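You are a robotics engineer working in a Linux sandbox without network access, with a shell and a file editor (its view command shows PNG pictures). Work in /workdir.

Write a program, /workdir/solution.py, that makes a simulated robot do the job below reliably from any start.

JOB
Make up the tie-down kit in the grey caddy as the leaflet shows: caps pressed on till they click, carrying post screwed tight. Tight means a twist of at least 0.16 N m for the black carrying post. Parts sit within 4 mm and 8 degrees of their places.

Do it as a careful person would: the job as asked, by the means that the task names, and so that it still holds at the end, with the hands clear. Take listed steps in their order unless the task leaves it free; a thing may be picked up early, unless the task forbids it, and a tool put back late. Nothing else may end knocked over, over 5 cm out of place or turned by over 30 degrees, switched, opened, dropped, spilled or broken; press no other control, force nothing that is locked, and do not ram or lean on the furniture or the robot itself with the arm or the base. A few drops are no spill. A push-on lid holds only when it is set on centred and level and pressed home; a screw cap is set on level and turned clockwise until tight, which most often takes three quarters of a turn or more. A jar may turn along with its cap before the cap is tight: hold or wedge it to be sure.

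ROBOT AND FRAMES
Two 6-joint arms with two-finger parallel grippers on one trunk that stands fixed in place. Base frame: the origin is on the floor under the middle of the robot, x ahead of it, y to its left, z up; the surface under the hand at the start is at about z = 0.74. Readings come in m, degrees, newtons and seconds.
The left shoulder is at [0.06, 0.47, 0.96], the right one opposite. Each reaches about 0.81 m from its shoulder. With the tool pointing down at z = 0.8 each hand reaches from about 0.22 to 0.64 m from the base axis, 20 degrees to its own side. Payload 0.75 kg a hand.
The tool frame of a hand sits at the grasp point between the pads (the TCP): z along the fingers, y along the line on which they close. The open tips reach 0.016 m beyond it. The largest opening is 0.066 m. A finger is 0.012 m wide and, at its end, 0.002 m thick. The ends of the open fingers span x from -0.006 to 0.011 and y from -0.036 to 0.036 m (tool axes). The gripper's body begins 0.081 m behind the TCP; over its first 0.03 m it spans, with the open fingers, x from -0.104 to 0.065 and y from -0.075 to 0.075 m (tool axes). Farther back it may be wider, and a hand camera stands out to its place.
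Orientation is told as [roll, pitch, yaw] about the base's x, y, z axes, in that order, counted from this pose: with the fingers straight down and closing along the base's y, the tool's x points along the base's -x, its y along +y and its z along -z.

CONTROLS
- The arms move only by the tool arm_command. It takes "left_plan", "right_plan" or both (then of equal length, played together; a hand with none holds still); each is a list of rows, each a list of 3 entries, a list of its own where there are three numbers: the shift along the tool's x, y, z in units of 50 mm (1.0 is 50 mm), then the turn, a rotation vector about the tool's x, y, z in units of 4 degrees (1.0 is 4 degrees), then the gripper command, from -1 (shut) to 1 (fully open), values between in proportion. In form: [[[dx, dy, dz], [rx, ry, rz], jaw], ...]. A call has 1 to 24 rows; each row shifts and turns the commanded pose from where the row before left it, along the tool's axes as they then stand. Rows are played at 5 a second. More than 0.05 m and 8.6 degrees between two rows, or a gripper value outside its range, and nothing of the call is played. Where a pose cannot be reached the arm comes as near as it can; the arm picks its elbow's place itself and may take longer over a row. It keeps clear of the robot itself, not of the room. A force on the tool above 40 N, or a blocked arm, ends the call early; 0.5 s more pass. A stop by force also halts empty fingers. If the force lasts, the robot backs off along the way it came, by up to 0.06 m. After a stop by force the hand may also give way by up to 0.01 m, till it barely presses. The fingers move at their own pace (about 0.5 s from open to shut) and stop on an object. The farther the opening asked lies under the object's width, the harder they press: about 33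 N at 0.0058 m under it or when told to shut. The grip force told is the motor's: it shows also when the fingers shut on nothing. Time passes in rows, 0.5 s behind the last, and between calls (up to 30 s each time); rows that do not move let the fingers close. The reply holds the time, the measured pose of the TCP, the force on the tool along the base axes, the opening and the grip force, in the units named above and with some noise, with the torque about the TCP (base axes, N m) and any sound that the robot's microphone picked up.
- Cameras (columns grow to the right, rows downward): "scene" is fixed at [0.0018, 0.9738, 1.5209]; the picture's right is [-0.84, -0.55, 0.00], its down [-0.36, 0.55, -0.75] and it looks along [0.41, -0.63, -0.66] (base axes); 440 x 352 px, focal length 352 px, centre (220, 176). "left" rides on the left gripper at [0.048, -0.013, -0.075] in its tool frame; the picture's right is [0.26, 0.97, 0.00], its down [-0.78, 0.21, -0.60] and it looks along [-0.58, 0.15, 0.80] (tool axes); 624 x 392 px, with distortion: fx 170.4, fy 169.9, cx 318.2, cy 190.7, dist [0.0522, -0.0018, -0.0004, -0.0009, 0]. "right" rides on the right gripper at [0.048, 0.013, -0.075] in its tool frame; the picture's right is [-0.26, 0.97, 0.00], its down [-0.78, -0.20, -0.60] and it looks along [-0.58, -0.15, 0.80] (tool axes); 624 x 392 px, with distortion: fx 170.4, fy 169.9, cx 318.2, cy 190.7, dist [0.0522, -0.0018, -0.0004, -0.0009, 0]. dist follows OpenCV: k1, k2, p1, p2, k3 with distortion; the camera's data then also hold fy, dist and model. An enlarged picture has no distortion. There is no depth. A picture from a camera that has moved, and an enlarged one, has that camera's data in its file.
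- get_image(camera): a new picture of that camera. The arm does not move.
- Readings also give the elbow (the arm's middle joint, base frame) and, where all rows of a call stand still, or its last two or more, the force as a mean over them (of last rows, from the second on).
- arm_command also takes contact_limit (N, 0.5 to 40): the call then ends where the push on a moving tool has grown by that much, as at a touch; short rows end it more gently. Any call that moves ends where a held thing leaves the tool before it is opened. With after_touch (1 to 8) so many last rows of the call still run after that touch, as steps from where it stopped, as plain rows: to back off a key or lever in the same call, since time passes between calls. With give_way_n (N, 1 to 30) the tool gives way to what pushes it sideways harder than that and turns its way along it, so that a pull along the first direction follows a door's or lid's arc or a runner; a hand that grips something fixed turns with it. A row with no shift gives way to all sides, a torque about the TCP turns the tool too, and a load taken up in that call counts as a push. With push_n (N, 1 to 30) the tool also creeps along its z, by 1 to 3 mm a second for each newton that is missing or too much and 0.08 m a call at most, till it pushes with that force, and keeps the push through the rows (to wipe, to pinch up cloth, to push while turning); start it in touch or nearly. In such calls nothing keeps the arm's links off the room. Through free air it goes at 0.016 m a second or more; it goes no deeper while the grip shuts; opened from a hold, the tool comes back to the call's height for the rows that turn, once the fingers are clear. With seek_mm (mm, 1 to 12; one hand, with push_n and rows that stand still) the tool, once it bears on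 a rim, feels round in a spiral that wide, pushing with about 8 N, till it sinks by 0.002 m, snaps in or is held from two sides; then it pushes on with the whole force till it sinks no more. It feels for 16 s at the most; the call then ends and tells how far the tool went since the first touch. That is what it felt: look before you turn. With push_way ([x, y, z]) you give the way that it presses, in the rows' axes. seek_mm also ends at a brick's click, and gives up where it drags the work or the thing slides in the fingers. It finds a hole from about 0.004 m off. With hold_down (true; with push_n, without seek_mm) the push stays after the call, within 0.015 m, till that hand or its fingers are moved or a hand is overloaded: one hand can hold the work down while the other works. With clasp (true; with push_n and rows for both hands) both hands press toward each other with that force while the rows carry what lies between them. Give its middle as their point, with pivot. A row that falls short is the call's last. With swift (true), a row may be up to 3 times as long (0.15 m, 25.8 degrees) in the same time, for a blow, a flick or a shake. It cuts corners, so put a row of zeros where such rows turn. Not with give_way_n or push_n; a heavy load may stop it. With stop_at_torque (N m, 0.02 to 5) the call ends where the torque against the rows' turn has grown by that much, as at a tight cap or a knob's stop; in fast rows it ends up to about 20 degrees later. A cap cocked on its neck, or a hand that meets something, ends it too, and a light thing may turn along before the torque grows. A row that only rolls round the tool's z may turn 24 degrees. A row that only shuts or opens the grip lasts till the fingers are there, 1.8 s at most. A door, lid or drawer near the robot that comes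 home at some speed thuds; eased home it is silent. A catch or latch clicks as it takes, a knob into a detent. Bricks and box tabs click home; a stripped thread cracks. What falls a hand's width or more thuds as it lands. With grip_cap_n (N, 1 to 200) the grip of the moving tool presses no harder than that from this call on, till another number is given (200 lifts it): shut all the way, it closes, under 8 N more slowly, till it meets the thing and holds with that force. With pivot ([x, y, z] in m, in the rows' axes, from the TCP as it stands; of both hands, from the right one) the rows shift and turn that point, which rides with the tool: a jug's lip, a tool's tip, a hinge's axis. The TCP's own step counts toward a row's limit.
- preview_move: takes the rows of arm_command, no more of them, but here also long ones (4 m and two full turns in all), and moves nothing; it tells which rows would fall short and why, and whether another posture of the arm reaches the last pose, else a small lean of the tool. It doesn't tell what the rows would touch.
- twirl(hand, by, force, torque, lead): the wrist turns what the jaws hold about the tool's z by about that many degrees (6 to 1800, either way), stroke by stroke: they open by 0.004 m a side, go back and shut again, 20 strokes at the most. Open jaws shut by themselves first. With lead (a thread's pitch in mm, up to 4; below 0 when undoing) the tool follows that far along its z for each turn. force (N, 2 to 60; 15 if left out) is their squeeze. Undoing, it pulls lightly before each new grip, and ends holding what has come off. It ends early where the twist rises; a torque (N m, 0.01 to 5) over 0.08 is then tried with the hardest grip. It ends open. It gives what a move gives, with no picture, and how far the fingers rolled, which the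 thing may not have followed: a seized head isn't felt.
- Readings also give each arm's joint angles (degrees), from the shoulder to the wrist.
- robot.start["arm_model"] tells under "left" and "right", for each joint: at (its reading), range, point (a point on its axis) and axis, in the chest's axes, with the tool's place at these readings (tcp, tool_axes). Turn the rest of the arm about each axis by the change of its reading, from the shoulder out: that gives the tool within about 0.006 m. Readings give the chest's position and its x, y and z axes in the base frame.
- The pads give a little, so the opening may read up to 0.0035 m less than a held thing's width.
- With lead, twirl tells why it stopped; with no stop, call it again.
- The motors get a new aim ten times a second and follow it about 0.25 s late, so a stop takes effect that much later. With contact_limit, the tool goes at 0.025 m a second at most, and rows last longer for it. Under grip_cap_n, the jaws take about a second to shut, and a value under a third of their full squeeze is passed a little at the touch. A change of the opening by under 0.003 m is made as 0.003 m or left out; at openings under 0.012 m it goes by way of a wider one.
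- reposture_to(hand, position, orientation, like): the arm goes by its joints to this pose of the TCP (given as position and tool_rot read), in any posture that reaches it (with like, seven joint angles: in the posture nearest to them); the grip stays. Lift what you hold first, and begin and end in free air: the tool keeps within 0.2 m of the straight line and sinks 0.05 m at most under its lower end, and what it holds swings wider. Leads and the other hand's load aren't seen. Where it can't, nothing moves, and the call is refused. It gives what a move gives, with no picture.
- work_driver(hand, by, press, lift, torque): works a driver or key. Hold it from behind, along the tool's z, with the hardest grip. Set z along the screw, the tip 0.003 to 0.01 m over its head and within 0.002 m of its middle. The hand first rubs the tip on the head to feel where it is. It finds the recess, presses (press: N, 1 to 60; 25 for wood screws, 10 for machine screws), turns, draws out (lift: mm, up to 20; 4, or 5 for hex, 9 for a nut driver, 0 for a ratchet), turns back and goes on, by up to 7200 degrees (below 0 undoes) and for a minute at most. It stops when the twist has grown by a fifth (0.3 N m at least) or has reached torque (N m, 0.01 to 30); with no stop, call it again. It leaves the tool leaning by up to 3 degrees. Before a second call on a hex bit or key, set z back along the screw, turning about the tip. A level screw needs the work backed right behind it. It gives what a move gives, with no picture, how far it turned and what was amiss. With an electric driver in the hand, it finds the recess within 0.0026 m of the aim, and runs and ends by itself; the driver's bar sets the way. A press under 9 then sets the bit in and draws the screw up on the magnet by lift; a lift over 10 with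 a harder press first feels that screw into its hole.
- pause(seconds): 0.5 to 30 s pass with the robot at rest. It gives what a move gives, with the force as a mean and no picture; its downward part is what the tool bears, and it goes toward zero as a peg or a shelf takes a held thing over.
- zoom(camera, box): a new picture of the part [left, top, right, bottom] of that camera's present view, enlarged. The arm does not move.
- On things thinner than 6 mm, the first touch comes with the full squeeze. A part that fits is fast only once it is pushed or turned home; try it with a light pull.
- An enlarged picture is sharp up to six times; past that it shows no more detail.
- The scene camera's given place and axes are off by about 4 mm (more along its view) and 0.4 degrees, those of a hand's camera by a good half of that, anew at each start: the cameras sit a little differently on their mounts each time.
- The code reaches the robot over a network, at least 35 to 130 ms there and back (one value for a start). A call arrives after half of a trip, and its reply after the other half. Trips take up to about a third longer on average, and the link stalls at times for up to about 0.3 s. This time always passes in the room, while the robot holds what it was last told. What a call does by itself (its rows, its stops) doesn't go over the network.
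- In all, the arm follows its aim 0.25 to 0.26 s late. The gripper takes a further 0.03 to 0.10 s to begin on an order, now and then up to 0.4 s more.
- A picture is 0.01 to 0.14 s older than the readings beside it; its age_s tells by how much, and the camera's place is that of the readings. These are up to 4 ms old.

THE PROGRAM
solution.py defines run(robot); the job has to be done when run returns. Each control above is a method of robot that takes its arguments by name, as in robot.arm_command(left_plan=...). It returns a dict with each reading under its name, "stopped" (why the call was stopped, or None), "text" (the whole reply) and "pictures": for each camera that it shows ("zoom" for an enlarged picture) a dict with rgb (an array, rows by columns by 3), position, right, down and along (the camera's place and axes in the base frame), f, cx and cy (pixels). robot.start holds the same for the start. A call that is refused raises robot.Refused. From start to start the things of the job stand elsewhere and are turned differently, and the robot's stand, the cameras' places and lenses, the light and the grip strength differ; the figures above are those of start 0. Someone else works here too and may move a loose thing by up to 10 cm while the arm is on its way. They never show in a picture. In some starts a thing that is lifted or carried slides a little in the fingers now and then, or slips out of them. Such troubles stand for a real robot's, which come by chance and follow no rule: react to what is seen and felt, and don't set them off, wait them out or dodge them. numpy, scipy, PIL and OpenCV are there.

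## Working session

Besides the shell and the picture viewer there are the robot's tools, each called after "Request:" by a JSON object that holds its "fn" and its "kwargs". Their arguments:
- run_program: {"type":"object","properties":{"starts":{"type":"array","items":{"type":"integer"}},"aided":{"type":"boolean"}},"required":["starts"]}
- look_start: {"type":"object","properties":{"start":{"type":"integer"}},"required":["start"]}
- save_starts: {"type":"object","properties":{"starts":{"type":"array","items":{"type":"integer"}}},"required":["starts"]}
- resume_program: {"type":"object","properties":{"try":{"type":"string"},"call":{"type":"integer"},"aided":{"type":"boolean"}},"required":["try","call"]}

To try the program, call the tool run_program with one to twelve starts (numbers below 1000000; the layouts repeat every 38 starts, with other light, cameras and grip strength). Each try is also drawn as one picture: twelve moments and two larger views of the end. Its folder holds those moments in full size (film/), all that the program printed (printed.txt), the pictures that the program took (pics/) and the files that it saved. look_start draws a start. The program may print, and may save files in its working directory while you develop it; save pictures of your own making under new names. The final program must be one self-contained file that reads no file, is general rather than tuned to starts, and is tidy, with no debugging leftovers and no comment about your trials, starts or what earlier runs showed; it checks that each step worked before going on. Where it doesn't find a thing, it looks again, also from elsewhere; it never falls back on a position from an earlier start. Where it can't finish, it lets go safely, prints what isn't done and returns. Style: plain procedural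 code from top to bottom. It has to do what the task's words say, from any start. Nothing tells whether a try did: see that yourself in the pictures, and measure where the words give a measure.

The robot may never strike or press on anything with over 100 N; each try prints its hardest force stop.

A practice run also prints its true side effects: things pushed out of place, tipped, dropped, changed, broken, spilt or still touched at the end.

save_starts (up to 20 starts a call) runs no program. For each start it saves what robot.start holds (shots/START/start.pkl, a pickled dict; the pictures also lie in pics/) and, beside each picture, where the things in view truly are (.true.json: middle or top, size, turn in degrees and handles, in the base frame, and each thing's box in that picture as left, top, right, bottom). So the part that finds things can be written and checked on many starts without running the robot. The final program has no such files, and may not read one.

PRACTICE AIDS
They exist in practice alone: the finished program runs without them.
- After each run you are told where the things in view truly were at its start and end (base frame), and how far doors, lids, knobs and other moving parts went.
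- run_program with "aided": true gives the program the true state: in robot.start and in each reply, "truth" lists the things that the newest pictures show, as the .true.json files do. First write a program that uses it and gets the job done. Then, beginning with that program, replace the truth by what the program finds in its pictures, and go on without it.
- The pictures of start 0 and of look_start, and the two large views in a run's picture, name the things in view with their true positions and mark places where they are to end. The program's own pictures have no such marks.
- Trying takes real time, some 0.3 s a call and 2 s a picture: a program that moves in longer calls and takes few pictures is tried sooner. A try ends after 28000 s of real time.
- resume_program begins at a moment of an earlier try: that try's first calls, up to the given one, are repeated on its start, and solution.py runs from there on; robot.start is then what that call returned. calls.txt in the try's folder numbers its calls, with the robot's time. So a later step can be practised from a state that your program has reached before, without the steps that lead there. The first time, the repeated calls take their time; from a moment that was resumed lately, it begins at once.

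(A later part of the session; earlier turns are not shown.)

View /workdir/v/a.png

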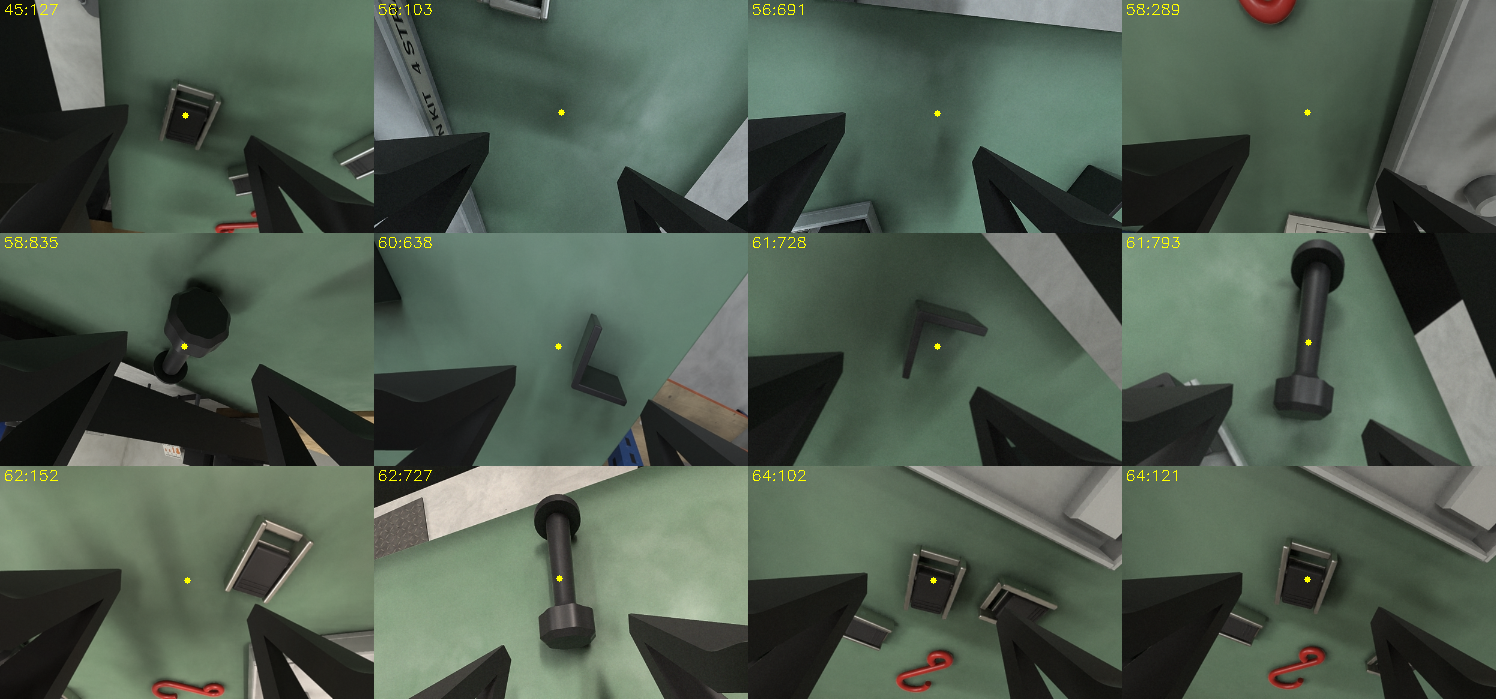

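```bash
cd /workdir; ls; wc -l src/*.py; cat src/10_geom.py src/20_models.py
```

```text
G.json
acc.py
acc2.py
an_err.py
an_err2.py
ba.pkl
ba2.py
ba_caddy.py
ba_parts.py
bfit.pkl
bk.pkl
build.py
cl.py
cr.py
dev.py
dir.pkl
drops.py
dump.py
e7
e8
e9
ed.py
err.pkl
exlib.py
kin.py
lag3.py
lag4.py
lagfit.py
lay.py
lay2.py
lg.py
lg.sh
mkb.py
mkb2.py
mks.py
mont.py
mv.py
mv2.py
off.py
pics
plot.py
pr.py
runs
seat.pkl
shots
solution.py
src
src_bak1
src_bak2
src_bak3
src_bak4
src_bak5
start0
stiff.py
t1.py
t10.py
t11.py
t12.py
t13.py
t14.py
t15.py
t16.py
t17.py
t18.py
t19.py
t2.py
t20.py
t21.py
t22.py
t23.py
t24.py
t25.py
t26.py
t27.py
t28.py
t29.py
t3.py
t30.py
t31.py
t32.py
t33.py
t34.py
t35.py
t36.py
t37.py
t38.py
t39.py
t4.py
t40.py
t41.py
t42.py
t43.py
t44.py
t45.py
t5.py
t6.py
t7.py
t8.py
t9.py
t_b.py
t_g.py
t_h.py
t_post.py
t_reach.py
tile.py
tr.py
v
vis0.py
vl.py
x
   93 src/10_geom.py
  132 src/20_models.py
  165 src/30_vision.py
  199 src/40_arm.py
  509 src/50_see.py
  237 src/60_plan.py
  183 src/70_do.py
  141 src/75_take.py
  212 src/80_put.py
  135 src/90_run.py
 2006 total
"""Make up the tie-down kit in the grey caddy, in the order of the leaflet.

Lengths are metres and angles radians; a pose is a 4 x 4 matrix. The hand
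cameras are matched against edge models of the caddy and of the parts. That
corrects the arms' readings, and it shows where a held part is over its seat.
"""
from contextlib import suppress
from functools import cache

import cv2
import numpy as np
from scipy.spatial.transform import Rotation

MM = 0.001
DEG = np.pi / 180
TABLE = 0.74
OPEN = 0.066
HANDS = ("left", "right")
SIDE = {"left": 1, "right": -1}
inv = np.linalg.inv
norm = np.linalg.norm


# ---------------------------------------------------------------- poses

def shift(x, y, z):
    T = np.eye(4)
    T[:3, 3] = x, y, z
    return T


def spin(axis, angle):
    """A turn about the x (0), y (1) or z (2) axis; an array of angles gives an array of poses."""
    T = np.tile(np.eye(4), np.shape(angle) + (1, 1))
    i, j = (axis + 1) % 3, (axis + 2) % 3
    T[..., i, i] = T[..., j, j] = np.cos(angle)
    T[..., j, i] = np.sin(angle)
    T[..., i, j] = -np.sin(angle)
    return T


def flat(x, y, z, yaw):
    return shift(x, y, z) @ spin(2, yaw)


def raised(T, height):
    return shift(0, 0, height) @ T


def nudge(d):
    """The pose of a shift and a rotation vector."""
    T = shift(*d[:3])
    T[:3, :3] = cv2.Rodrigues(np.array(d[3:], float))[0]
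    return T


def offset(A, B):
    """The shift and the rotation vector that lead from pose A to pose B, in A's axes."""
    D = inv(A) @ B
    return np.r_[D[:3, 3], Rotation.from_matrix(D[:3, :3]).as_rotvec()]


def adjoint(T):
    """Carries a small motion given in the frame T over into the frame that T is given in."""
    A = np.zeros((6, 6))
    A[:3, :3] = A[3:, 3:] = T[:3, :3]
    A[:3, 3:] = np.cross(T[:3, 3], T[:3, :3].T).T
    return A


def apply(T, points):
    return points @ T[:3, :3].T + T[:3, 3]


def placed(poses, points):
    return points @ np.swapaxes(poses[..., :3, :3], -1, -2) + poses[..., None, :3, 3]


def apart(A, B):
    return norm(A[:2, 3] - B[:2, 3])


def wrap(angle):
    return (angle + np.pi) % (2 * np.pi) - np.pi


def spread(mm, degrees):
    """Six standard deviations, of a shift and of a turn."""
    return np.r_[np.ones(3) * mm * MM, np.ones(3) * degrees * DEG]


DOWN = spin(1, np.pi)

# ---------------------------------------------------------------- shapes (drawn in mm)

def ring(x, y, z, r, n=32, phase=0.0):
    a = np.arange(n) * 2 * np.pi / n + phase
    return np.stack([x + r * np.cos(a), y + r * np.sin(a), np.full(n, z)], 1) * MM


def rect(x, y, z, half_x, half_y):
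    return np.array([[x + i * half_x, y + j * half_y, z] for i, j in ((-1, -1), (1, -1), (1, 1), (-1, 1))]) * MM


def prism(top, foot=0.0):
    return np.vstack([top, top * [1, 1, 0] + [0, 0, foot * MM]])


def lathe(profile, n=40, phase=0.0):
    return np.vstack([ring(0, 0, z, r, n, phase) for z, r in profile])


def marks(step, on_top=(), round_side=(), strokes=()):
    """Points on edges, their directions and the way they face; the pattern's own tone lies to their left.

    Loops are closed and face up or outward; a stroke is given by its two ends and the way it faces.
    """
    strokes = [np.array(stroke) * MM for stroke in strokes]
    for n, loop in enumerate([*on_top, *round_side]):
        strokes += [(a, b, [0, 0, 1] if n < len(on_top) else (a + b) * [1, 1, 0]) for a, b in zip(loop, np.roll(loop, -1, 0))]
    found = []
    for a, b, facing in strokes:
        count = max(1, round(norm(b - a) / (step * MM)))
        found += [(a + (b - a) * (i + 0.5) / count, (b - a) / norm(b - a), facing / norm(facing)) for i in range(count)]
    return np.array(found).reshape(-1, 3, 3).transpose(1, 0, 2)


def hook_solids():
    """A wire that runs round the small eye, along the bar and round the big loop."""
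    eye = np.linspace(343 * DEG, np.pi / 2 - BAR_ANGLE, 14)
    loop = np.linspace(-np.pi / 2 - BAR_ANGLE, 117 * DEG, 16)
    around = np.arange(12) * np.pi / 6
    cuts = []
    for x, r, angles, sign in ((-34, 10, eye, 1), (25.5, 18, loop, -1)):
        for a in angles:
            reach = r + sign * 3.9 * np.cos(around)
            cuts.append(np.stack([x + reach * np.cos(a), reach * np.sin(a), 4 + 3.9 * np.sin(around)], 1) * MM)
    return [np.vstack(pair) for pair in zip(cuts, cuts[1:])]


def guard_strokes():
    """A guard's side looks dark only from well in front. Then its foot is the outline, else its top."""
    foot = np.array([(21, 21, 0), (-21, 21, 0), (-21, 17, 0), (17, 17, 0), (17, -21, 0), (21, -21, 0)])
    strokes = []
    for a, b in zip(foot, np.roll(foot, -1, 0)):
        outward = np.cross(b - a, [0, 0, 1]) / norm(b - a)
        strokes += [(a + [0, 0, 44.6], b + [0, 0, 44.6], [0, 0, 0.45] - outward), (a, b, outward - [0, 0, 0.06])]
    return strokes


def finger_solids(gap):
    """Both fingers in the tool frame: first the two tips, then their roots."""
    cuts = [(15.5, -1, 9, 0, 1.2), (-27, -15.8, 17.8, 4, 19.4), (-42, -22, 27, 5, 27), (-68, -17, 24, 5, 27)]
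    return [np.array([(x, side * (gap / MM / 2 + y), z) for z, x0, x1, y0, y1 in piece
                      for x in (x0, x1) for y in (y0, y1)]) * MM
            for piece in (cuts[:2], cuts[1:]) for side in (-1, 1)]


BAR_ANGLE = np.arcsin(28 / 59.5)
FLOOR = 8
CORNERS = ((1, 1), (-1, 1), (-1, -1), (1, -1))
RIBS = (-78, -26, 26, 78)
POST_LENGTH = 102
RIM = 25.4
RIBS_AND_PEGS = ([rect(x, -47, 22, 10.6, 1.2) for x in RIBS]
                 + [ring(x - 33.9, 62, 28, 4.6, 12) for x in (-54, 54)]
                 + [ring(x + 25.5, 62, 27.4, 12.4, 24) for x in (-54, 54)])
CADDY_TOPS = (RIBS_AND_PEGS + [rect(136 * i, 76 * j, 22.5, 12.6, 12.6) for i, j in CORNERS]
              + [ring(x, 0, 69.2, 3.7, 12) for x in (-95, 95)] + [ring(0, 0, 12, 17.8), ring(0, 0, 24.4, 3, 8)])
SPINDLES = [ring(x, 0, 59, 5.7, 12) for x in (-95, 95)]
CADDY_WALLS = [rect(158 * i, 0, RIM, 2, 100) for i in (-1, 1)] + [rect(0, 98 * j, RIM, 160, 2) for j in (-1, 1)]
GUARD_TOPS = rect(0, 18.7, 45, 20.5, 1.8), rect(18.7, 0, 45, 1.8, 20.5)
COIL = [lathe([(0, 26.6), (0.5, 27), (24.3, 27), (24.8, 26.6)])]
SOLIDS = {
    "caddy": [prism(top) for top in CADDY_TOPS + SPINDLES + CADDY_WALLS + [rect(0, 0, FLOOR, 160, 100)]],
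    "fittings": [prism(top, FLOOR) for top in CADDY_TOPS + SPINDLES],
    "buckle": [prism(rect(0, 0, 14, 17, 23))],
    "buckle top": [prism(rect(x, 0, 13.9, 1.8, 22.8), 13) for x in (-15.1, 15.1)]
    + [prism(rect(0, 20.4, 6.5, 13.5, 2.1), 6), prism(rect(0, -4.9, 12.5, 13.5, 15.5), 7), prism(rect(0, -19, 3, 13.5, 2.5), 2.5)],
    "lever": [prism(rect(0, -4.9, 12.5, 12.3, 15.5), 5)],
    "hook": hook_solids(),
    "blue": COIL,
    "yellow": COIL,
    "cap": [lathe([(0, 15), (14.5, 15)])],
    "guard": [np.vstack([prism(rect(0, 19, 44.3, 21, 2)), GUARD_TOPS[0]]), np.vstack([prism(rect(19, 0, 44.3, 2, 21)), GUARD_TOPS[1]])],
    "guard top": [prism(top, 44.6) for top in GUARD_TOPS],
    "post": [lathe([(0, 17.6), (5.2, 17.6)]), lathe([(5, 8.2), (75, 8)], 20), lathe([(75, 8), (81.5, 12.3)], 20),
             lathe([(81, 15), (83, 19.8), (98, 19.8), (POST_LENGTH, 15.8)], 8, np.pi / 8)],
}

POINTS = {kind: np.vstack(solids) for kind, solids in SOLIDS.items()}
MIDDLES = {kind: (points.min(0) + points.max(0)) / 2 for kind, points in POINTS.items()}

# What is matched against pictures: the outline of some solids, and marked edges.
PATTERNS = {kind: (solids, marks(1)) for kind, solids in SOLIDS.items()}
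PATTERNS["caddy"] = [], marks(3.5, CADDY_TOPS + [rect(0, 0, RIM, 160.2, 100.2), rect(0, 0, RIM, 155.9, 95.9)[::-1]])
PATTERNS["buckle"] = [], marks(1.5, [rect(x, 0, 13.7, 1.7, 22.8) for x in (-15.1, 15.1)] + [rect(0, 20.4, 6.5, 12, 2.1)])
PATTERNS["lever"] = [], marks(0.7, strokes=[
    ((13, -19, 13.7), (13, 1, 13.7), (0, 0, 1)), ((-13, 1, 13.7), (-13, -19, 13.7), (0, 0, 1)),
    ((10, 10.4, 12.5), (-10, 10.4, 12.5), (0, -1, 0.4)), ((-10, -20.3, 5.5), (10, -20.3, 5.5), (0, -1, 0.3)),
    ((-10, -20, 12.5), (10, -20, 12.5), (0, 1, 0.2)), ((10, 10.4, 5.5), (-10, 10.4, 5.5), (0, 1, 0.1))])
PATTERNS["guard"] = [], marks(0.6, strokes=guard_strokes())
PATTERNS["finger"] = finger_solids(OPEN)[:2], marks(1)
PATTERNS["blue"] = PATTERNS["yellow"] = COIL, marks(
    1.2, [ring(0, 0, 25, 9.1, 64)[::-1]], [ring(0, 0, 17.2, 27.2, 64)[::-1], ring(0, 0, 9.8, 27.2, 64)])
CADDY_POINTS = PATTERNS["caddy"][1][0]

# How each kind may lie on the table (the first is the way it goes in), and the turns that leave it the same.
LYING_POST = shift(-POST_LENGTH / 2 * MM, 0, 18 * MM) @ spin(1, np.pi / 2)
RESTS = {kind: [np.eye(4)] for kind in SOLIDS}
RESTS["post"].append(LYING_POST)
ROUND = ("blue", "yellow", "cap")
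PLAIN = ("buckle", "guard", "post")
FLIPS = {kind: shift(0, 0, 2 * MIDDLES[kind][2]) @ spin(1, np.pi) for kind in ("buckle", "hook", "cap")}
TIPPING = {"buckle": 55, "hook": 65, "blue": 48, "yellow": 48, "cap": 45, "guard": 14, "post": 12}

# The leaflet's steps: each part and its place in the caddy's frame.
SEATS = ([("buckle", flat(x * MM, -62 * MM, FLOOR * MM, 0)) for x in RIBS]
         + [("hook", flat(x * MM, 62 * MM, (FLOOR + z) * MM, 0)) for z in (0, 8) for x in (-54, 54)]
         + [(kind, flat(x * MM, 0, (FLOOR + z) * MM, 0))
            for kind, z in (("blue", 0), ("yellow", 25), ("cap", 50)) for x in (-95, 95)]
         + [("guard", flat(133.5 * i * MM, 73.5 * j * MM, FLOOR * MM, n * np.pi / 2))
            for n, (i, j) in enumerate(CORNERS)]
         + [("post", flat(0, 0, 14.5 * MM, 0))])
```

```bash
cd /workdir; cat src/30_vision.py
```

```text
# ---------------------------------------------------------------- fitting a shape to a picture

def pixels(pic, X):
    """Where points given in the camera's frame show in the picture."""
    return X[..., :2] / np.maximum(X[..., 2:], 0.002) * pic["f"] + [pic["cx"] - 0.5, pic["cy"] - 0.5]


def sample(image, u):
    """The image's values at an array of places."""
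    places = u.reshape(-1, u.shape[-2], 2).astype(np.float32)
    values = cv2.remap(image, places[..., 0], places[..., 1], cv2.INTER_LINEAR, borderMode=cv2.BORDER_REPLICATE)
    return values.reshape(u.shape[:-1] + image.shape[2:])


def tone(pic, kind, rgb):
    """A number for each colour of a picture that is higher on a thing of this kind than around it, by about 1."""
    r, g, b = np.moveaxis(np.log(rgb + 12), -1, 0)
    if kind in ("caddy", "buckle"):
        return (r + g + b) * 2.0
    if kind in ("hook", "cap"):
        return (r - g) * 2.5
    if kind == "lever":
        return -np.minimum(g, np.log(0.9 * arms[pic["hand"]]["mat"][1] + 12)) * 2.0
    if kind in ("guard top", "buckle top"):
        return (r - g) * 4.0
    if kind == "guard":
        return (r - g) * 12.0 - g * 3.0
    if kind == "blue":
        return (b - r) * 3.0
    if kind == "yellow":
        return (r - b) * 2.0
    return -g * 2.5


def blank(pic):
    return np.zeros(pic["rgb"].shape[:2], np.uint8)


def paint(pic, mask, solids, T):
    """Adds the shadow that solids at the pose T (camera frame) throw in the picture to a mask."""
    for solid in solids:
        X = apply(T, solid)
        if X[:, 2].max() > 0.01:
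            hull = cv2.convexHull(np.clip(pixels(pic, X), -8000, 8000).astype(np.float32))
            cv2.fillConvexPoly(mask, np.round(hull * 8).astype(np.int32), 1, shift=3)
    return mask


def grown(mask, by):
    return cv2.dilate(mask, cv2.getStructuringElement(cv2.MORPH_ELLIPSE, (2 * by + 1, 2 * by + 1)))


def outline(pic, solids, T, step):
    """Points on the outline of the solids as the camera sees them, and their outward normals."""
    points, normals, hulls = [], [], []
    for solid in solids:
        X = apply(T, solid)
        u = pixels(pic, X)
        a = cv2.convexHull(u.astype(np.float32), returnPoints=False)[:, 0]
        b = np.roll(a, -1)
        length = norm(u[b] - u[a], axis=1) + 1e-9
        n = (u[b] - u[a])[:, ::-1] * [1, -1] / length[:, None]
        hulls.append((n, (n * u[a]).sum(1)))
        run = np.r_[0, np.cumsum(length)]
        at = np.arange(step / 2, min(run[-1], 4000), step)
        e = np.searchsorted(run, at) - 1
        t = (at - run[e]) / length[e]
        t = t * X[a[e], 2] / (t * X[a[e], 2] + (1 - t) * X[b[e], 2])
        points.append(solid[a[e]] + (solid[b[e]] - solid[a[e]]) * t[:, None])
        normals.append(n[e])
    points, normals = np.vstack(points), np.vstack(normals)
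    beside = pixels(pic, apply(T, points)) + 1.5 * normals
    free = np.all([(beside @ n.T - c).max(1) > 0 for n, c in hulls], 0)
    return points[free], normals[free]


def edges(pic, pattern, T, cover):
    """The edge points of a pattern that are in plain view: model points, pixels and normals."""
    solids, marked = pattern
    sight = inv(T)[:3, 3] - marked[0]
    points, ways, _ = marked[:, (sight * marked[2]).sum(1) > 0.2 * norm(sight, axis=1)]
    n = (pixels(pic, apply(T, points + ways * 1e-4)) - pixels(pic, apply(T, points)))[:, ::-1] * [-1, 1]
    n /= norm(n, axis=1)[:, None] + 1e-12
    if solids:
        points, n = map(np.vstack, zip((points, n), outline(pic, solids, T, 3.0)))
    u = pixels(pic, apply(T, points))
    rows, columns = cover.shape
    ok = (u > 3).all(1) & (u < [columns - 4, rows - 4]).all(1) & (apply(T, points)[:, 2] > 0.02)
    ok[ok] = cover[tuple(np.round(u[ok, ::-1]).astype(int).T)] == 0
    return points[ok], u[ok], n[ok]


def edge_peaks(pic, kind, u, n, reach):
    """Along each normal, the offsets that were tried and how much each looks like this kind's edge."""
    s = np.arange(-reach - 2, reach + 2.01, 0.5)
    colour = sample(pic["smooth"], u[:, None] + n[:, None] * s[:, None])
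    slope = norm(colour[:, 2:] - colour[:, :-2], axis=2)
    before, here, after = slope[:, 2:-4], slope[:, 3:-3], slope[:, 4:-2]
    level = tone(pic, kind, colour)
    contrast = np.clip(level[:, 1:-7] - level[:, 7:-1], 0, 1)
    peak = (here >= before) & (here > after) & (contrast > 0.2)
    between = 0.25 * (after - before) / np.maximum(2 * here - before - after, 1e-6)
    return s[4:-4] + np.clip(between, -0.25, 0.25), contrast * peak * np.minimum(here / 12, 1)


def fit(pic, kind, T, cover, sigma, reaches=(6, 4, 2.5, 2), frame=np.eye(4), pattern=None):
    """Refines a pose (camera frame) on the picture's edges.

    sigma says how far the pose may stray, along and about the axes of frame (model frame).
    Returns the pose, the share of the visible edge that was found, and the information matrix.
    """
    start, bias = T, 0.0
    prior = np.zeros((7, 7))
    prior[:6, :6] = adjoint(inv(frame)) / sigma[:, None]
    prior[6, 6] = 1 / 0.3
    for reach in reaches:
        points, u, n = edges(pic, pattern or PATTERNS[kind], T, cover)
        if len(points) < 15:
            return T, 0.0, np.zeros((6, 6))
        s, strength = edge_peaks(pic, kind, u, n, reach)
        pull = 0.3 * min(1, np.sqrt(150 / len(points))) * 2 / max(reach, 2) / 0.3
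        for width in reach * np.array([0.7, 0.5, 0.35, 0.3]):
            X = apply(T, points)
            miss = s - ((pixels(pic, X) - u) * n).sum(1)[:, None] - bias
            share = strength * np.exp(-0.5 * (miss / width) ** 2)
            weight = share.sum(1) / (share.sum(1) + 0.25) * strength.max(1)
            error = (share * miss).sum(1) / (share.sum(1) + 1e-9)
            g = np.c_[n, -(n * X[:, :2]).sum(1) / X[:, 2]] * (pic["f"] / X[:, 2:]) @ T[:3, :3]
            J = np.c_[g, np.cross(points, g), np.ones(len(g))]
            info = J.T @ (J * (weight * pull ** 2)[:, None])
            strayed = np.r_[offset(start, T), bias]
            d = np.linalg.solve(info + prior.T @ prior, J.T @ (error * weight) * pull ** 2 - prior.T @ prior @ strayed)
            T, bias = T @ nudge(d[:6]), bias + d[6]
    found = np.minimum(1, 2 * (strength * (np.abs(miss) < 1)).max(1)).mean()
    return T, found, info[:6, :6]


def grid(step, *spans):
    """Shifts on a grid; each span is a direction with the least and the most way along it."""
    ways = np.meshgrid(*[np.arange(least, most + step / 2, step) for _, least, most in spans])
    return sum(way.reshape(-1, 1) * span[0] for way, span in zip(ways, spans))


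def scan(pic, kind, poses, shifts, cover, blur):
    """Gives each pose the shift (camera frame) that lays its edges best on the picture's; returns them, the best first."""
    level = cv2.GaussianBlur(tone(pic, kind, pic["smooth"]), (0, 0), blur) * blur
    slopes = np.dstack(np.gradient(level)[::-1]) * (cover == 0)[..., None]
    slopes = cv2.copyMakeBorder(slopes.astype(np.float32), 1, 1, 1, 1, cv2.BORDER_CONSTANT)
    results = []
    for T in poses:
        points, _, n = edges(pic, PATTERNS[kind], T, blank(pic))
        some = slice(None, None, len(n) // 200 + 1)
        scores = np.zeros(1)
        if len(n):
            u = pixels(pic, apply(T, points[some]) + shifts[:, None])
            scores = np.clip(-(sample(slopes, u + 1) * n[some]).sum(2), -0.15, 0.22).sum(1) / (len(n[some]) + 10)
        results.append((scores.max(), shift(*shifts[scores.argmax()]) @ T))
    return [T for _, T in sorted(results, key=lambda result: -result[0])]


def rays(pic, u):
    """The lines of sight through pixels, in the camera's frame."""
    xy = (u + 0.5 - [pic["cx"], pic["cy"]]) / pic["f"]
    return np.concatenate([xy, np.ones(xy.shape[:-1] + (1,))], -1)
```

```bash
cd /workdir; cat src/40_arm.py; sed -n 1,200p src/50_see.py
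```

```text
# ---------------------------------------------------------------- the arms

UPPER_ARM, FOREARM, HAND = np.hypot(0.3, 0.05955), 0.3, 0.1997
CRANK = np.arctan2(0.05955, 0.3)
LIMITS = np.array([[-150, 150], [-60, 69.3], [26, 168], [-80, 80], [10, 123], [-172, 172]]) * DEG
LAG_GAIN = np.array([0.1, 0.3, 0.1, 0.1, 0.25, 0.1])

cell = {}
arms = {hand: {} for hand in HANDS}


class Trouble(Exception):
    """A step has failed; it may be tried again."""


def shoulder(hand):
    return np.array([0.06, 0.47 * SIDE[hand], 0.96])


def forward(hand, q):
    """The tool's pose, as the motors read it, for joint angles."""
    q = np.moveaxis(q, -1, 0)
    return (shift(*shoulder(hand)) @ spin(2, q[0]) @ spin(1, q[1] + CRANK) @ shift(0, 0, UPPER_ARM)
            @ spin(1, q[2] - CRANK) @ shift(0, 0, FOREARM) @ spin(2, q[3]) @ spin(1, q[4]) @ spin(2, q[5])
            @ shift(0, 0, HAND))


def backward(hand, T):
    """The joint angles for one or many poses; out of reach, the elbow comes out straight."""
    x, y, z = np.moveaxis(T[..., :3, 3] - HAND * T[..., :3, 2] - shoulder(hand), -1, 0)
    waist, far, slope = np.arctan2(y, x), np.sqrt(x * x + y * y + z * z), np.arctan2(np.hypot(x, y), z)
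    upper = slope - np.arccos(np.clip((UPPER_ARM ** 2 + far ** 2 - FOREARM ** 2) / (2 * UPPER_ARM * far), -1, 1))
    fore = slope + np.arccos(np.clip((FOREARM ** 2 + far ** 2 - UPPER_ARM ** 2) / (2 * FOREARM * far), -1, 1))
    M = spin(1, -fore) @ spin(2, -waist) @ T
    return np.stack([waist, upper - CRANK, fore - upper + CRANK, np.arctan2(M[..., 1, 2], M[..., 0, 2]),
                     np.arccos(np.clip(M[..., 2, 2], -1, 1)), np.arctan2(M[..., 2, 1], -M[..., 2, 0])], -1)


def true_tool(hand, q, errors=None):
    """Where the tool truly is. An arm's errors are a shift of its base, six joint offsets and a tool offset."""
    e = arms[hand]["errors"] if errors is None else errors
    return shift(*e[:3]) @ forward(hand, q + e[3:9]) @ nudge(e[9:])


def joints_for(hand, T):
    e = arms[hand]["errors"]
    return backward(hand, shift(*-e[:3]) @ T @ inv(nudge(e[9:]))) - e[3:9]


def tool(hand):
    return true_tool(hand, arms[hand]["q"])


def leeway(q):
    """The angle by which the joints keep within their limits."""
    return np.minimum(q - LIMITS[:, 0], LIMITS[:, 1] - q).min(-1)


def within_limits(q):
    return np.clip(q, LIMITS[:, 0] - 0.6 * DEG, LIMITS[:, 1] + 0.6 * DEG)


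def take_readings(reply):
    cell["heard"] += reply.get("heard", "")
    for hand in HANDS:
        if hand + "_position" in reply:
            T = shift(*reply[hand + "_position"])
            T[:3, :3] = Rotation.from_euler("xyz", reply[hand + "_tool_rot"], degrees=True).as_matrix()
            arms[hand].update(q=backward(hand, T @ DOWN), gap=reply[hand + "_finger_gap"],
                              borne=reply[hand + "_force"][2], twist=reply[hand + "_ft_torque"][2])
    return reply


def resync(hand, q=None):
    """Commands joint angles outright, by default those that the arm has, so that the command is known again."""
    q = arms[hand]["aim"] = arms[hand]["q"] if q is None else q
    T = forward(hand, q)
    like = np.insert(q * [-SIDE[hand], 1, 1, -SIDE[hand], 1, -SIDE[hand]], 2, 0) / DEG
    angles = Rotation.from_matrix((T @ DOWN)[:3, :3]).as_euler("xyz", degrees=True)
    with suppress(cell["robot"].Refused):
        take_readings(cell["robot"].reposture_to(hand=hand, position=list(T[:3, 3]), orientation=list(angles), like=list(like)))


def command(hand, aims, **options):
    """Plays a list of commanded joint angles as rows. Returns why that was stopped, or None."""
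    arm, rows = arms[hand], []
    jaw = float(np.clip(2 * arm["asked"] / OPEN - 1, -1, 1))
    for aim in aims:
        whole = offset(forward(hand, arm["aim"]), forward(hand, aim))
        pieces = int(max(norm(whole[:3]) / 0.048, norm(whole[3:]) / (8.3 * DEG))) + 1
        poses = forward(hand, np.linspace(arm["aim"], aim, pieces + 1))
        rows += [[list(step[:3] / 0.05), list(step[3:] / (4 * DEG)), jaw] for step in map(offset, poses, poses[1:])]
        arm["aim"] = aim
    for first in range(0, len(rows), 24):
        stopped = take_readings(cell["robot"].arm_command(**{hand + "_plan": rows[first:first + 24]}, **options))["stopped"]
        if stopped:
            resync(hand)
            return stopped
    return None


def lag(hand, q):
    """Reading minus command for joints that come to rest after a move backward (row 0) and forward (row 1)."""
    reach = norm(apply(forward(hand, q), np.array([0, 0, -0.1]))[:2] - shoulder(hand)[:2])
    usual = [[0.15, 0.3 + 4.9 * reach, 0.75, 0.1, 0.25, 0.2], [-0.15, 1.55 * reach - 0.45, -0.1, -0.05, -0.2, -0.2]]
    return np.array(usual) * DEG + arms[hand]["lag"]


def follow(hand, path, gap=None, **options):
    """Leads the joints through a list of angles, with each command ahead by what friction and weight take off it.

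    Only a stop that the options ask for may end it sooner without Trouble.
    """
    arm = arms[hand]
    arm["asked"] = arm["asked"] if gap is None else gap
    start = reached = arm["q"]
    aims, ways = [], np.zeros(6, int)
    for q in within_limits(np.array(path)):
        moving = np.abs(q - reached) > 0.06 * DEG
        ways = np.where(moving, q > reached, ways)
        reached = np.where(moving, q, reached)
        aims.append(np.where(reached != start, q - lag(hand, q)[ways, range(6)], arm["aim"]))
    stopped = command(hand, aims, **options)
    if stopped and (not options or "left the tool" in stopped):
        raise Trouble(f"the {hand} arm was {stopped}")
    if not options:
        surprise = arm["q"] - arm["aim"] - lag(hand, arm["q"])[ways, range(6)]
        arm["lag"][ways, range(6)] += LAG_GAIN * np.clip(surprise, -0.5 * DEG, 0.5 * DEG) * (reached != start)


def eased(length):
    """Fractions of a way that takes this many rows at full speed, with a soft start and a soft end."""
    n = int(length * 1.3) + 2
    speed = np.minimum(1, np.minimum(np.arange(n) + 1, (n - np.arange(n) - 0.6) * 0.7) / 2)
    return np.cumsum(speed) / speed.sum()


def line(hand, A, B, step=0.03):
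    """Joint angles along the straight way between two poses of the tool."""
    d = offset(A, B)
    fractions = eased(max(norm(d[:3]) / step, norm(d[3:]) / (7 * DEG)))
    return list(joints_for(hand, np.array([A @ nudge(d * t) for t in fractions])))


def sweep(hand, a, b):
    """Joint angles along the even way between two postures."""
    far = norm(forward(hand, a)[:3, 3] - forward(hand, b)[:3, 3])
    return [a + (b - a) * t for t in eased(max(far / 0.035, np.abs(b - a).max() / (7.5 * DEG)))]


def move(hand, goal, gap=None, step=0.03, **options):
    follow(hand, line(hand, tool(hand), goal, step), gap, **options)


def align(hand, goal, within):
    """Moves to a pose a little lower, and puts the tool right again while the readings show it too far aside."""
    move(hand, goal, step=0.008)
    for _ in range(2):
        if apart(tool(hand), goal) > within:
            move(hand, raised(goal, min(0, tool(hand)[2, 3] - goal[2, 3]) - 0.5 * MM))


def lower(hand, goal):
    """Goes straight down to a pose, or till something bears the tool."""
    for stops in range(8):
        before = tool(hand)[2, 3] - goal[2, 3]
        move(hand, raised(goal, max(0, before - 0.02)), step=0.005, contact_limit=12)
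        after = tool(hand)[2, 3] - goal[2, 3]
        if after < 1.5 * MM or stops and after > before - 2 * MM:
            break


def roll(hand, angle, pace):
    """Turns only the last joint, to this angle and by so much a row."""
    q = arms[hand]["q"]
    follow(hand, [np.r_[q[:5], a] for a in np.linspace(q[5], angle, int(abs(angle - q[5]) / pace) + 2)[1:]])


def wind(hand, rows, pace, **options):
    """Pushes lightly with the shut hand while it rolls clockwise by so much a row. Returns whether nothing stopped it."""
    plan = [[[0, 0, 0], [0, 0, pace / (4 * DEG)], -1]] * rows
    return not take_readings(cell["robot"].arm_command(**{hand + "_plan": plan}, push_n=8, **options))["stopped"]


def bear_down(hand, touch):
    """Presses down ever harder, till a snap is heard; each step also takes back what the joints have given sideways."""
    arm = arms[hand]
    for _ in range(30):
        if "snap" in cell["heard"] or arm["borne"] > 36 or tool(hand)[2, 3] < touch[2, 3] - 10 * MM:
            return
        goal = raised(touch, tool(hand)[2, 3] - touch[2, 3] - 1.2 * MM)
        if command(hand, [arm["aim"] + 0.8 * (joints_for(hand, goal) - arm["q"])]):
            return


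def stay(hand, rows=1, gap=None):
    """Lets the arm come to rest, or the fingers move."""
    follow(hand, [arms[hand]["q"]] * rows, gap)

# ---------------------------------------------------------------- pictures, the caddy and the arms' errors

GRID = 0.004
ORIGIN = np.array([0.0, -0.8])
PLACES = np.stack(np.meshgrid(np.arange(250), np.arange(500), indexing="ij"), -1) * GRID + ORIGIN
ERROR_SPREAD = np.r_[np.array([2, 2, 3]) * MM, np.array([0.5, 1, 1, 2, 2, 4]) * DEG, spread(1.5, 0.8)]
SLOTS = {"left": np.r_[0:15, 30:33], "right": np.r_[15:33]}

loose = []
seated = []


def given_pose(pic):
    T = shift(*pic["position"])
    T[:3, :3] = Rotation.from_matrix(np.stack([pic["right"], pic["down"], pic["along"]], 1)).as_matrix()
    return T


def look(hand, point=None, zoom=1.0):
    """A picture without distortion from a hand's camera, enlarged round a point of the room."""
    arm = arms[hand]
    half = np.array(arm["lens"]["rgb"].shape[1::-1]) / 2
    middle = half
    if point is not None:
        X = apply(inv(tool(hand) @ arm["mount"]), np.asarray(point))
        middle = pixels(arm["lens"], X * [1, 1, 1 / (1 + 0.05 * (X[0] ** 2 + X[1] ** 2) / X[2] ** 2)])
    middle = np.clip(middle, half / zoom, 2 * half - half / zoom)
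    box = [int(round(v)) for v in np.r_[middle - half / zoom, middle + half / zoom]]
    pic = dict(cell["robot"].zoom(camera=hand, box=box)["pictures"]["zoom"], hand=hand, gap=arm["gap"], load=arm["load"])
    pic["q"] = arm["q"] = backward(hand, given_pose(pic) @ inv(arm["given mount"]))
    pic["smooth"] = cv2.GaussianBlur(pic["rgb"].astype(np.float32), (0, 0), 0.7)
    return pic


def camera(pic):
    return true_tool(pic["hand"], pic["q"]) @ arms[pic["hand"]]["mount"]


def hidden(pic, things=(), with_load=True):
    """What the hand's fingers and their load hide, and these things, each given as (kind, pose in the room)."""
    hand, view = inv(arms[pic["hand"]]["mount"]), inv(camera(pic))
    mask = paint(pic, blank(pic), finger_solids(pic["gap"]), hand)
    if with_load and pic["load"]:
        paint(pic, mask, SOLIDS[pic["load"]["kind"]], hand @ pic["load"]["held"])
    for kind, pose in things:
        paint(pic, mask, SOLIDS[kind], view @ pose)
    return grown(mask, 2 + int(pic["f"] / 130))


def screened(pic, kind, T):
    """What the fingers and the things on the map of heights hide of a part at the pose T (camera frame)."""
    C, mask = camera(pic), blank(pic)
    points, u, _ = edges(pic, PATTERNS[kind], T, mask)
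    X = apply(C @ T, points)[:, None]
    sight = X + (C[:3, 3] - X) * np.linspace(0.03, 0.8, 80)[:, None]
    behind = (sight[..., 2] - TABLE < height_at("heights", sight) - 2 * MM).any(1)
    mask[tuple(np.round(u[behind, ::-1]).astype(int).T)] = 1
    return grown(mask, 7) | hidden(pic, with_load=False)


def in_caddy(caddy):
    return [(kind, caddy @ seat) for kind, seat in seated]


def colours(pic):
    """Masks of the mat and of what may be each kind of part, by their colours against the mat's."""
    if "colours" not in pic:
        r, g, b = np.moveaxis(np.log((pic["smooth"] + 8) / (arms[pic["hand"]]["mat"] + 8)), -1, 0)
        red, blue = r - g, b - g
        mat = (np.abs(red) < 0.1) & (np.abs(blue) < 0.1) & (g > -0.75)
        plain = ~mat & (np.abs(red - 0.15) < 0.25) & (np.abs(blue - 0.1) < 0.25)
        dark, orange = plain & (g < -0.55), blue < 0.1 - 0.25 * red
        pic["colours"] = {"mat": mat, "buckle": plain, "guard": dark, "post": dark, "lever": plain & (g < -0.35),
                          "black": plain & (g < -1.15), "guard top": plain & (red > 0.13), "blue": blue > 0.42,
                          "hook": (red > 0.5) & ~orange, "cap": (red > 0.55) & orange,
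                          "yellow": (red > 0.15) & (red <= 0.55) & (blue < -0.4)}
    return pic["colours"]


def mat_colour(pics):
    rgb = np.vstack([pic["smooth"][::3, ::3].reshape(-1, 3) for pic in pics])
    return np.median(rgb[(rgb[:, 1] > 1.1 * rgb[:, 0]) & (rgb[:, 1] > 1.03 * rgb[:, 2]) & (rgb[:, 1] > 50)], 0)


def lifted(pic, mask, points):
    """A picture's mask at points of the room; 0 outside the view."""
    X = apply(inv(camera(pic)), points)
    u = np.clip(pixels(pic, X), -10, 2000).astype(np.float32)
    return cv2.remap(mask.astype(np.float32), u[..., 0], u[..., 1], cv2.INTER_LINEAR) * (X[..., 2] > 0.01)


def on_table(pic, u, height=0.0):
    C = camera(pic)
    ray = rays(pic, np.asarray(u, float)) @ C[:3, :3].T
    return C[:3, 3] + ray * (TABLE + height - C[2, 3]) / np.minimum(ray[..., 2:], -0.01)


def mat_votes(pics):
    """For each place of the table's plane: how many pictures show it, and how many show bare mat there."""
    points = np.dstack([PLACES, np.full(PLACES.shape[:2], TABLE)])
    shown, bare = np.zeros((2,) + PLACES.shape[:2], np.float32)
    for pic in pics:
        clear = hidden(pic) == 0
        shown += lifted(pic, clear, points)
        bare += lifted(pic, clear & colours(pic)["mat"], points)
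    return shown, bare


def calibrate_fingers(pics):
    """Moves the camera's place on its hand to where the open fingertips show in these pictures."""
    arm = arms[pics[0]["hand"]]
    given, fits = inv(arm["given mount"]), []
    shifts = grid(1.2 * MM, *[(np.eye(3)[axis], -mm * MM, mm * MM) for axis, mm in enumerate((8, 8, 16))])
    for pic in pics:
        T = scan(pic, "finger", [given], shifts, blank(pic), 3.0)[0]
        cover = grown(paint(pic, blank(pic), finger_solids(OPEN)[2:], T), int(pic["f"] / 12))
        fits.append(fit(pic, "finger", T, cover, spread(4, 0.05), (12, 8, 5, 3, 2)))
    best = max(found for _, found, _ in fits)
    arm["mount"][:3, 3] = np.median([inv(T)[:3, 3] for T, found, _ in fits if found >= 0.85 * best], 0)


def caddy_pose():
    x, y, yaw = cell["state"][30:]
    return flat(x, y, TABLE, yaw)


def over_caddy(place, margin=0.0):
    return (np.abs(apply(inv(caddy_pose()), place)[..., :2]) < np.array([0.16, 0.1]) + margin).all(-1)


def doubt_caddy(mm, degrees):
    cell["covariance"][30:, 30:] += np.diag([mm * MM, mm * MM, degrees * DEG]) ** 2


def expected_caddy(pic, x):
    """The caddy in the camera's frame for a guess of this arm's errors and of the caddy's place, and its slopes."""
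    def pose(v):
        return inv(true_tool(pic["hand"], pic["q"], v[:15]) @ arms[pic["hand"]]["mount"]) @ flat(v[15], v[16], TABLE, v[17])
    T = pose(x)
    return T, np.array([offset(T, pose(x + step)) for step in np.eye(18) * 1e-5]).T / 1e-5


def learn(pic, T, info):
    """A Kalman step on the arms' errors and the caddy's place. A sighting that doesn't agree is turned down."""
    slots, start, P = SLOTS[pic["hand"]], cell["state"], cell["covariance"]
    noise = adjoint(inv(T)) * spread(0.6, 0.2)
    noise = noise @ noise.T + 2 * inv(info + np.diag(spread(50, 10) ** -2))
    x = start
    for _ in range(3):
        expected, H = expected_caddy(pic, x[slots])
        miss = offset(expected, T) + H @ (x - start)[slots]
        S = H @ P[np.ix_(slots, slots)] @ H.T + noise
        gain = P[:, slots] @ H.T @ inv(S)
        x = start + gain @ miss
    if miss @ inv(S) @ miss > 40:
        return False
    cell["state"][:], cell["covariance"] = x, P - gain @ S @ gain.T
    return True


def sight_caddy(pic, pose, rough, things=()):
    """Fits the caddy near a pose of the room; returns it in the camera's frame, the share found and the information."""
    view = inv(camera(pic))
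    cover = hidden(pic, in_caddy(pose) + list(things))
    about_lens = shift(*inv(view @ pose)[:3, 3])
    if not rough:
        sigma = np.r_[4 * MM, 4 * MM, 1.2 * MM, 0.35 * DEG, 0.35 * DEG, 1.5 * DEG]
        return fit(pic, "caddy", view @ pose, cover, sigma, (10, 6, 4, 2.5, 2), about_lens)
    poses = [view @ pose @ spin(2, turn * DEG) for turn in range(-8, 9, 2)]
    shifts = grid(1.5 * norm((view @ pose)[:3, 3]) / pic["f"], *[(view[:3, axis], -0.035, 0.035) for axis in (0, 1)])
    T = scan(pic, "caddy", poses, shifts, cover, 1.5)[0]
    return fit(pic, "caddy", T, cover, spread(20, 4), (12, 8, 6, 4, 2.5, 2))


def share_in_view(pic, caddy):
    """The share of the caddy that a picture shows from high enough above."""
    points = apply(caddy, CADDY_POINTS)
    sight = camera(pic)[:3, 3] - points
    return (lifted(pic, hidden(pic) == 0, points[None]) * (sight[:, 2] > 0.42 * norm(sight, axis=1))).mean()


def right_way_round(pic, T):
    """By how much the ribs and pegs fit a picture better with the caddy at T (camera frame) than turned about."""
    pattern = [], marks(1.5, RIBS_AND_PEGS)
    found = [fit(pic, "caddy", pose, hidden(pic), spread(1, 0.3), (3, 2), pattern=pattern)[1] for pose in (T, T @ spin(2, np.pi))]
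    return found[0] - found[1]


def locate_caddy(pics):
    """Searches wide pictures for a patch of the caddy's size with mat round it, and fits the caddy there."""
    shown, bare = mat_votes(pics)
    filled = (shown - 2 * bare) / (shown + 0.2)
    best = (-np.inf,)
    for yaw in cell["state"][32] + np.arange(-88, 92, 4) * DEG:
        spots = np.abs((np.indices((111, 111)).transpose(1, 2, 0) - 55) * GRID @ spin(2, yaw)[:2, :2])
        beyond = (spots - [0.162, 0.102]).max(2)
        inside, rim = (beyond < 0) & (beyond > -0.04), (beyond > 0.006) & (beyond < 0.03)
        scores = cv2.filter2D(filled, -1, (inside / inside.sum() - rim / rim.sum()).astype(np.float32),
                              borderType=cv2.BORDER_CONSTANT)
```

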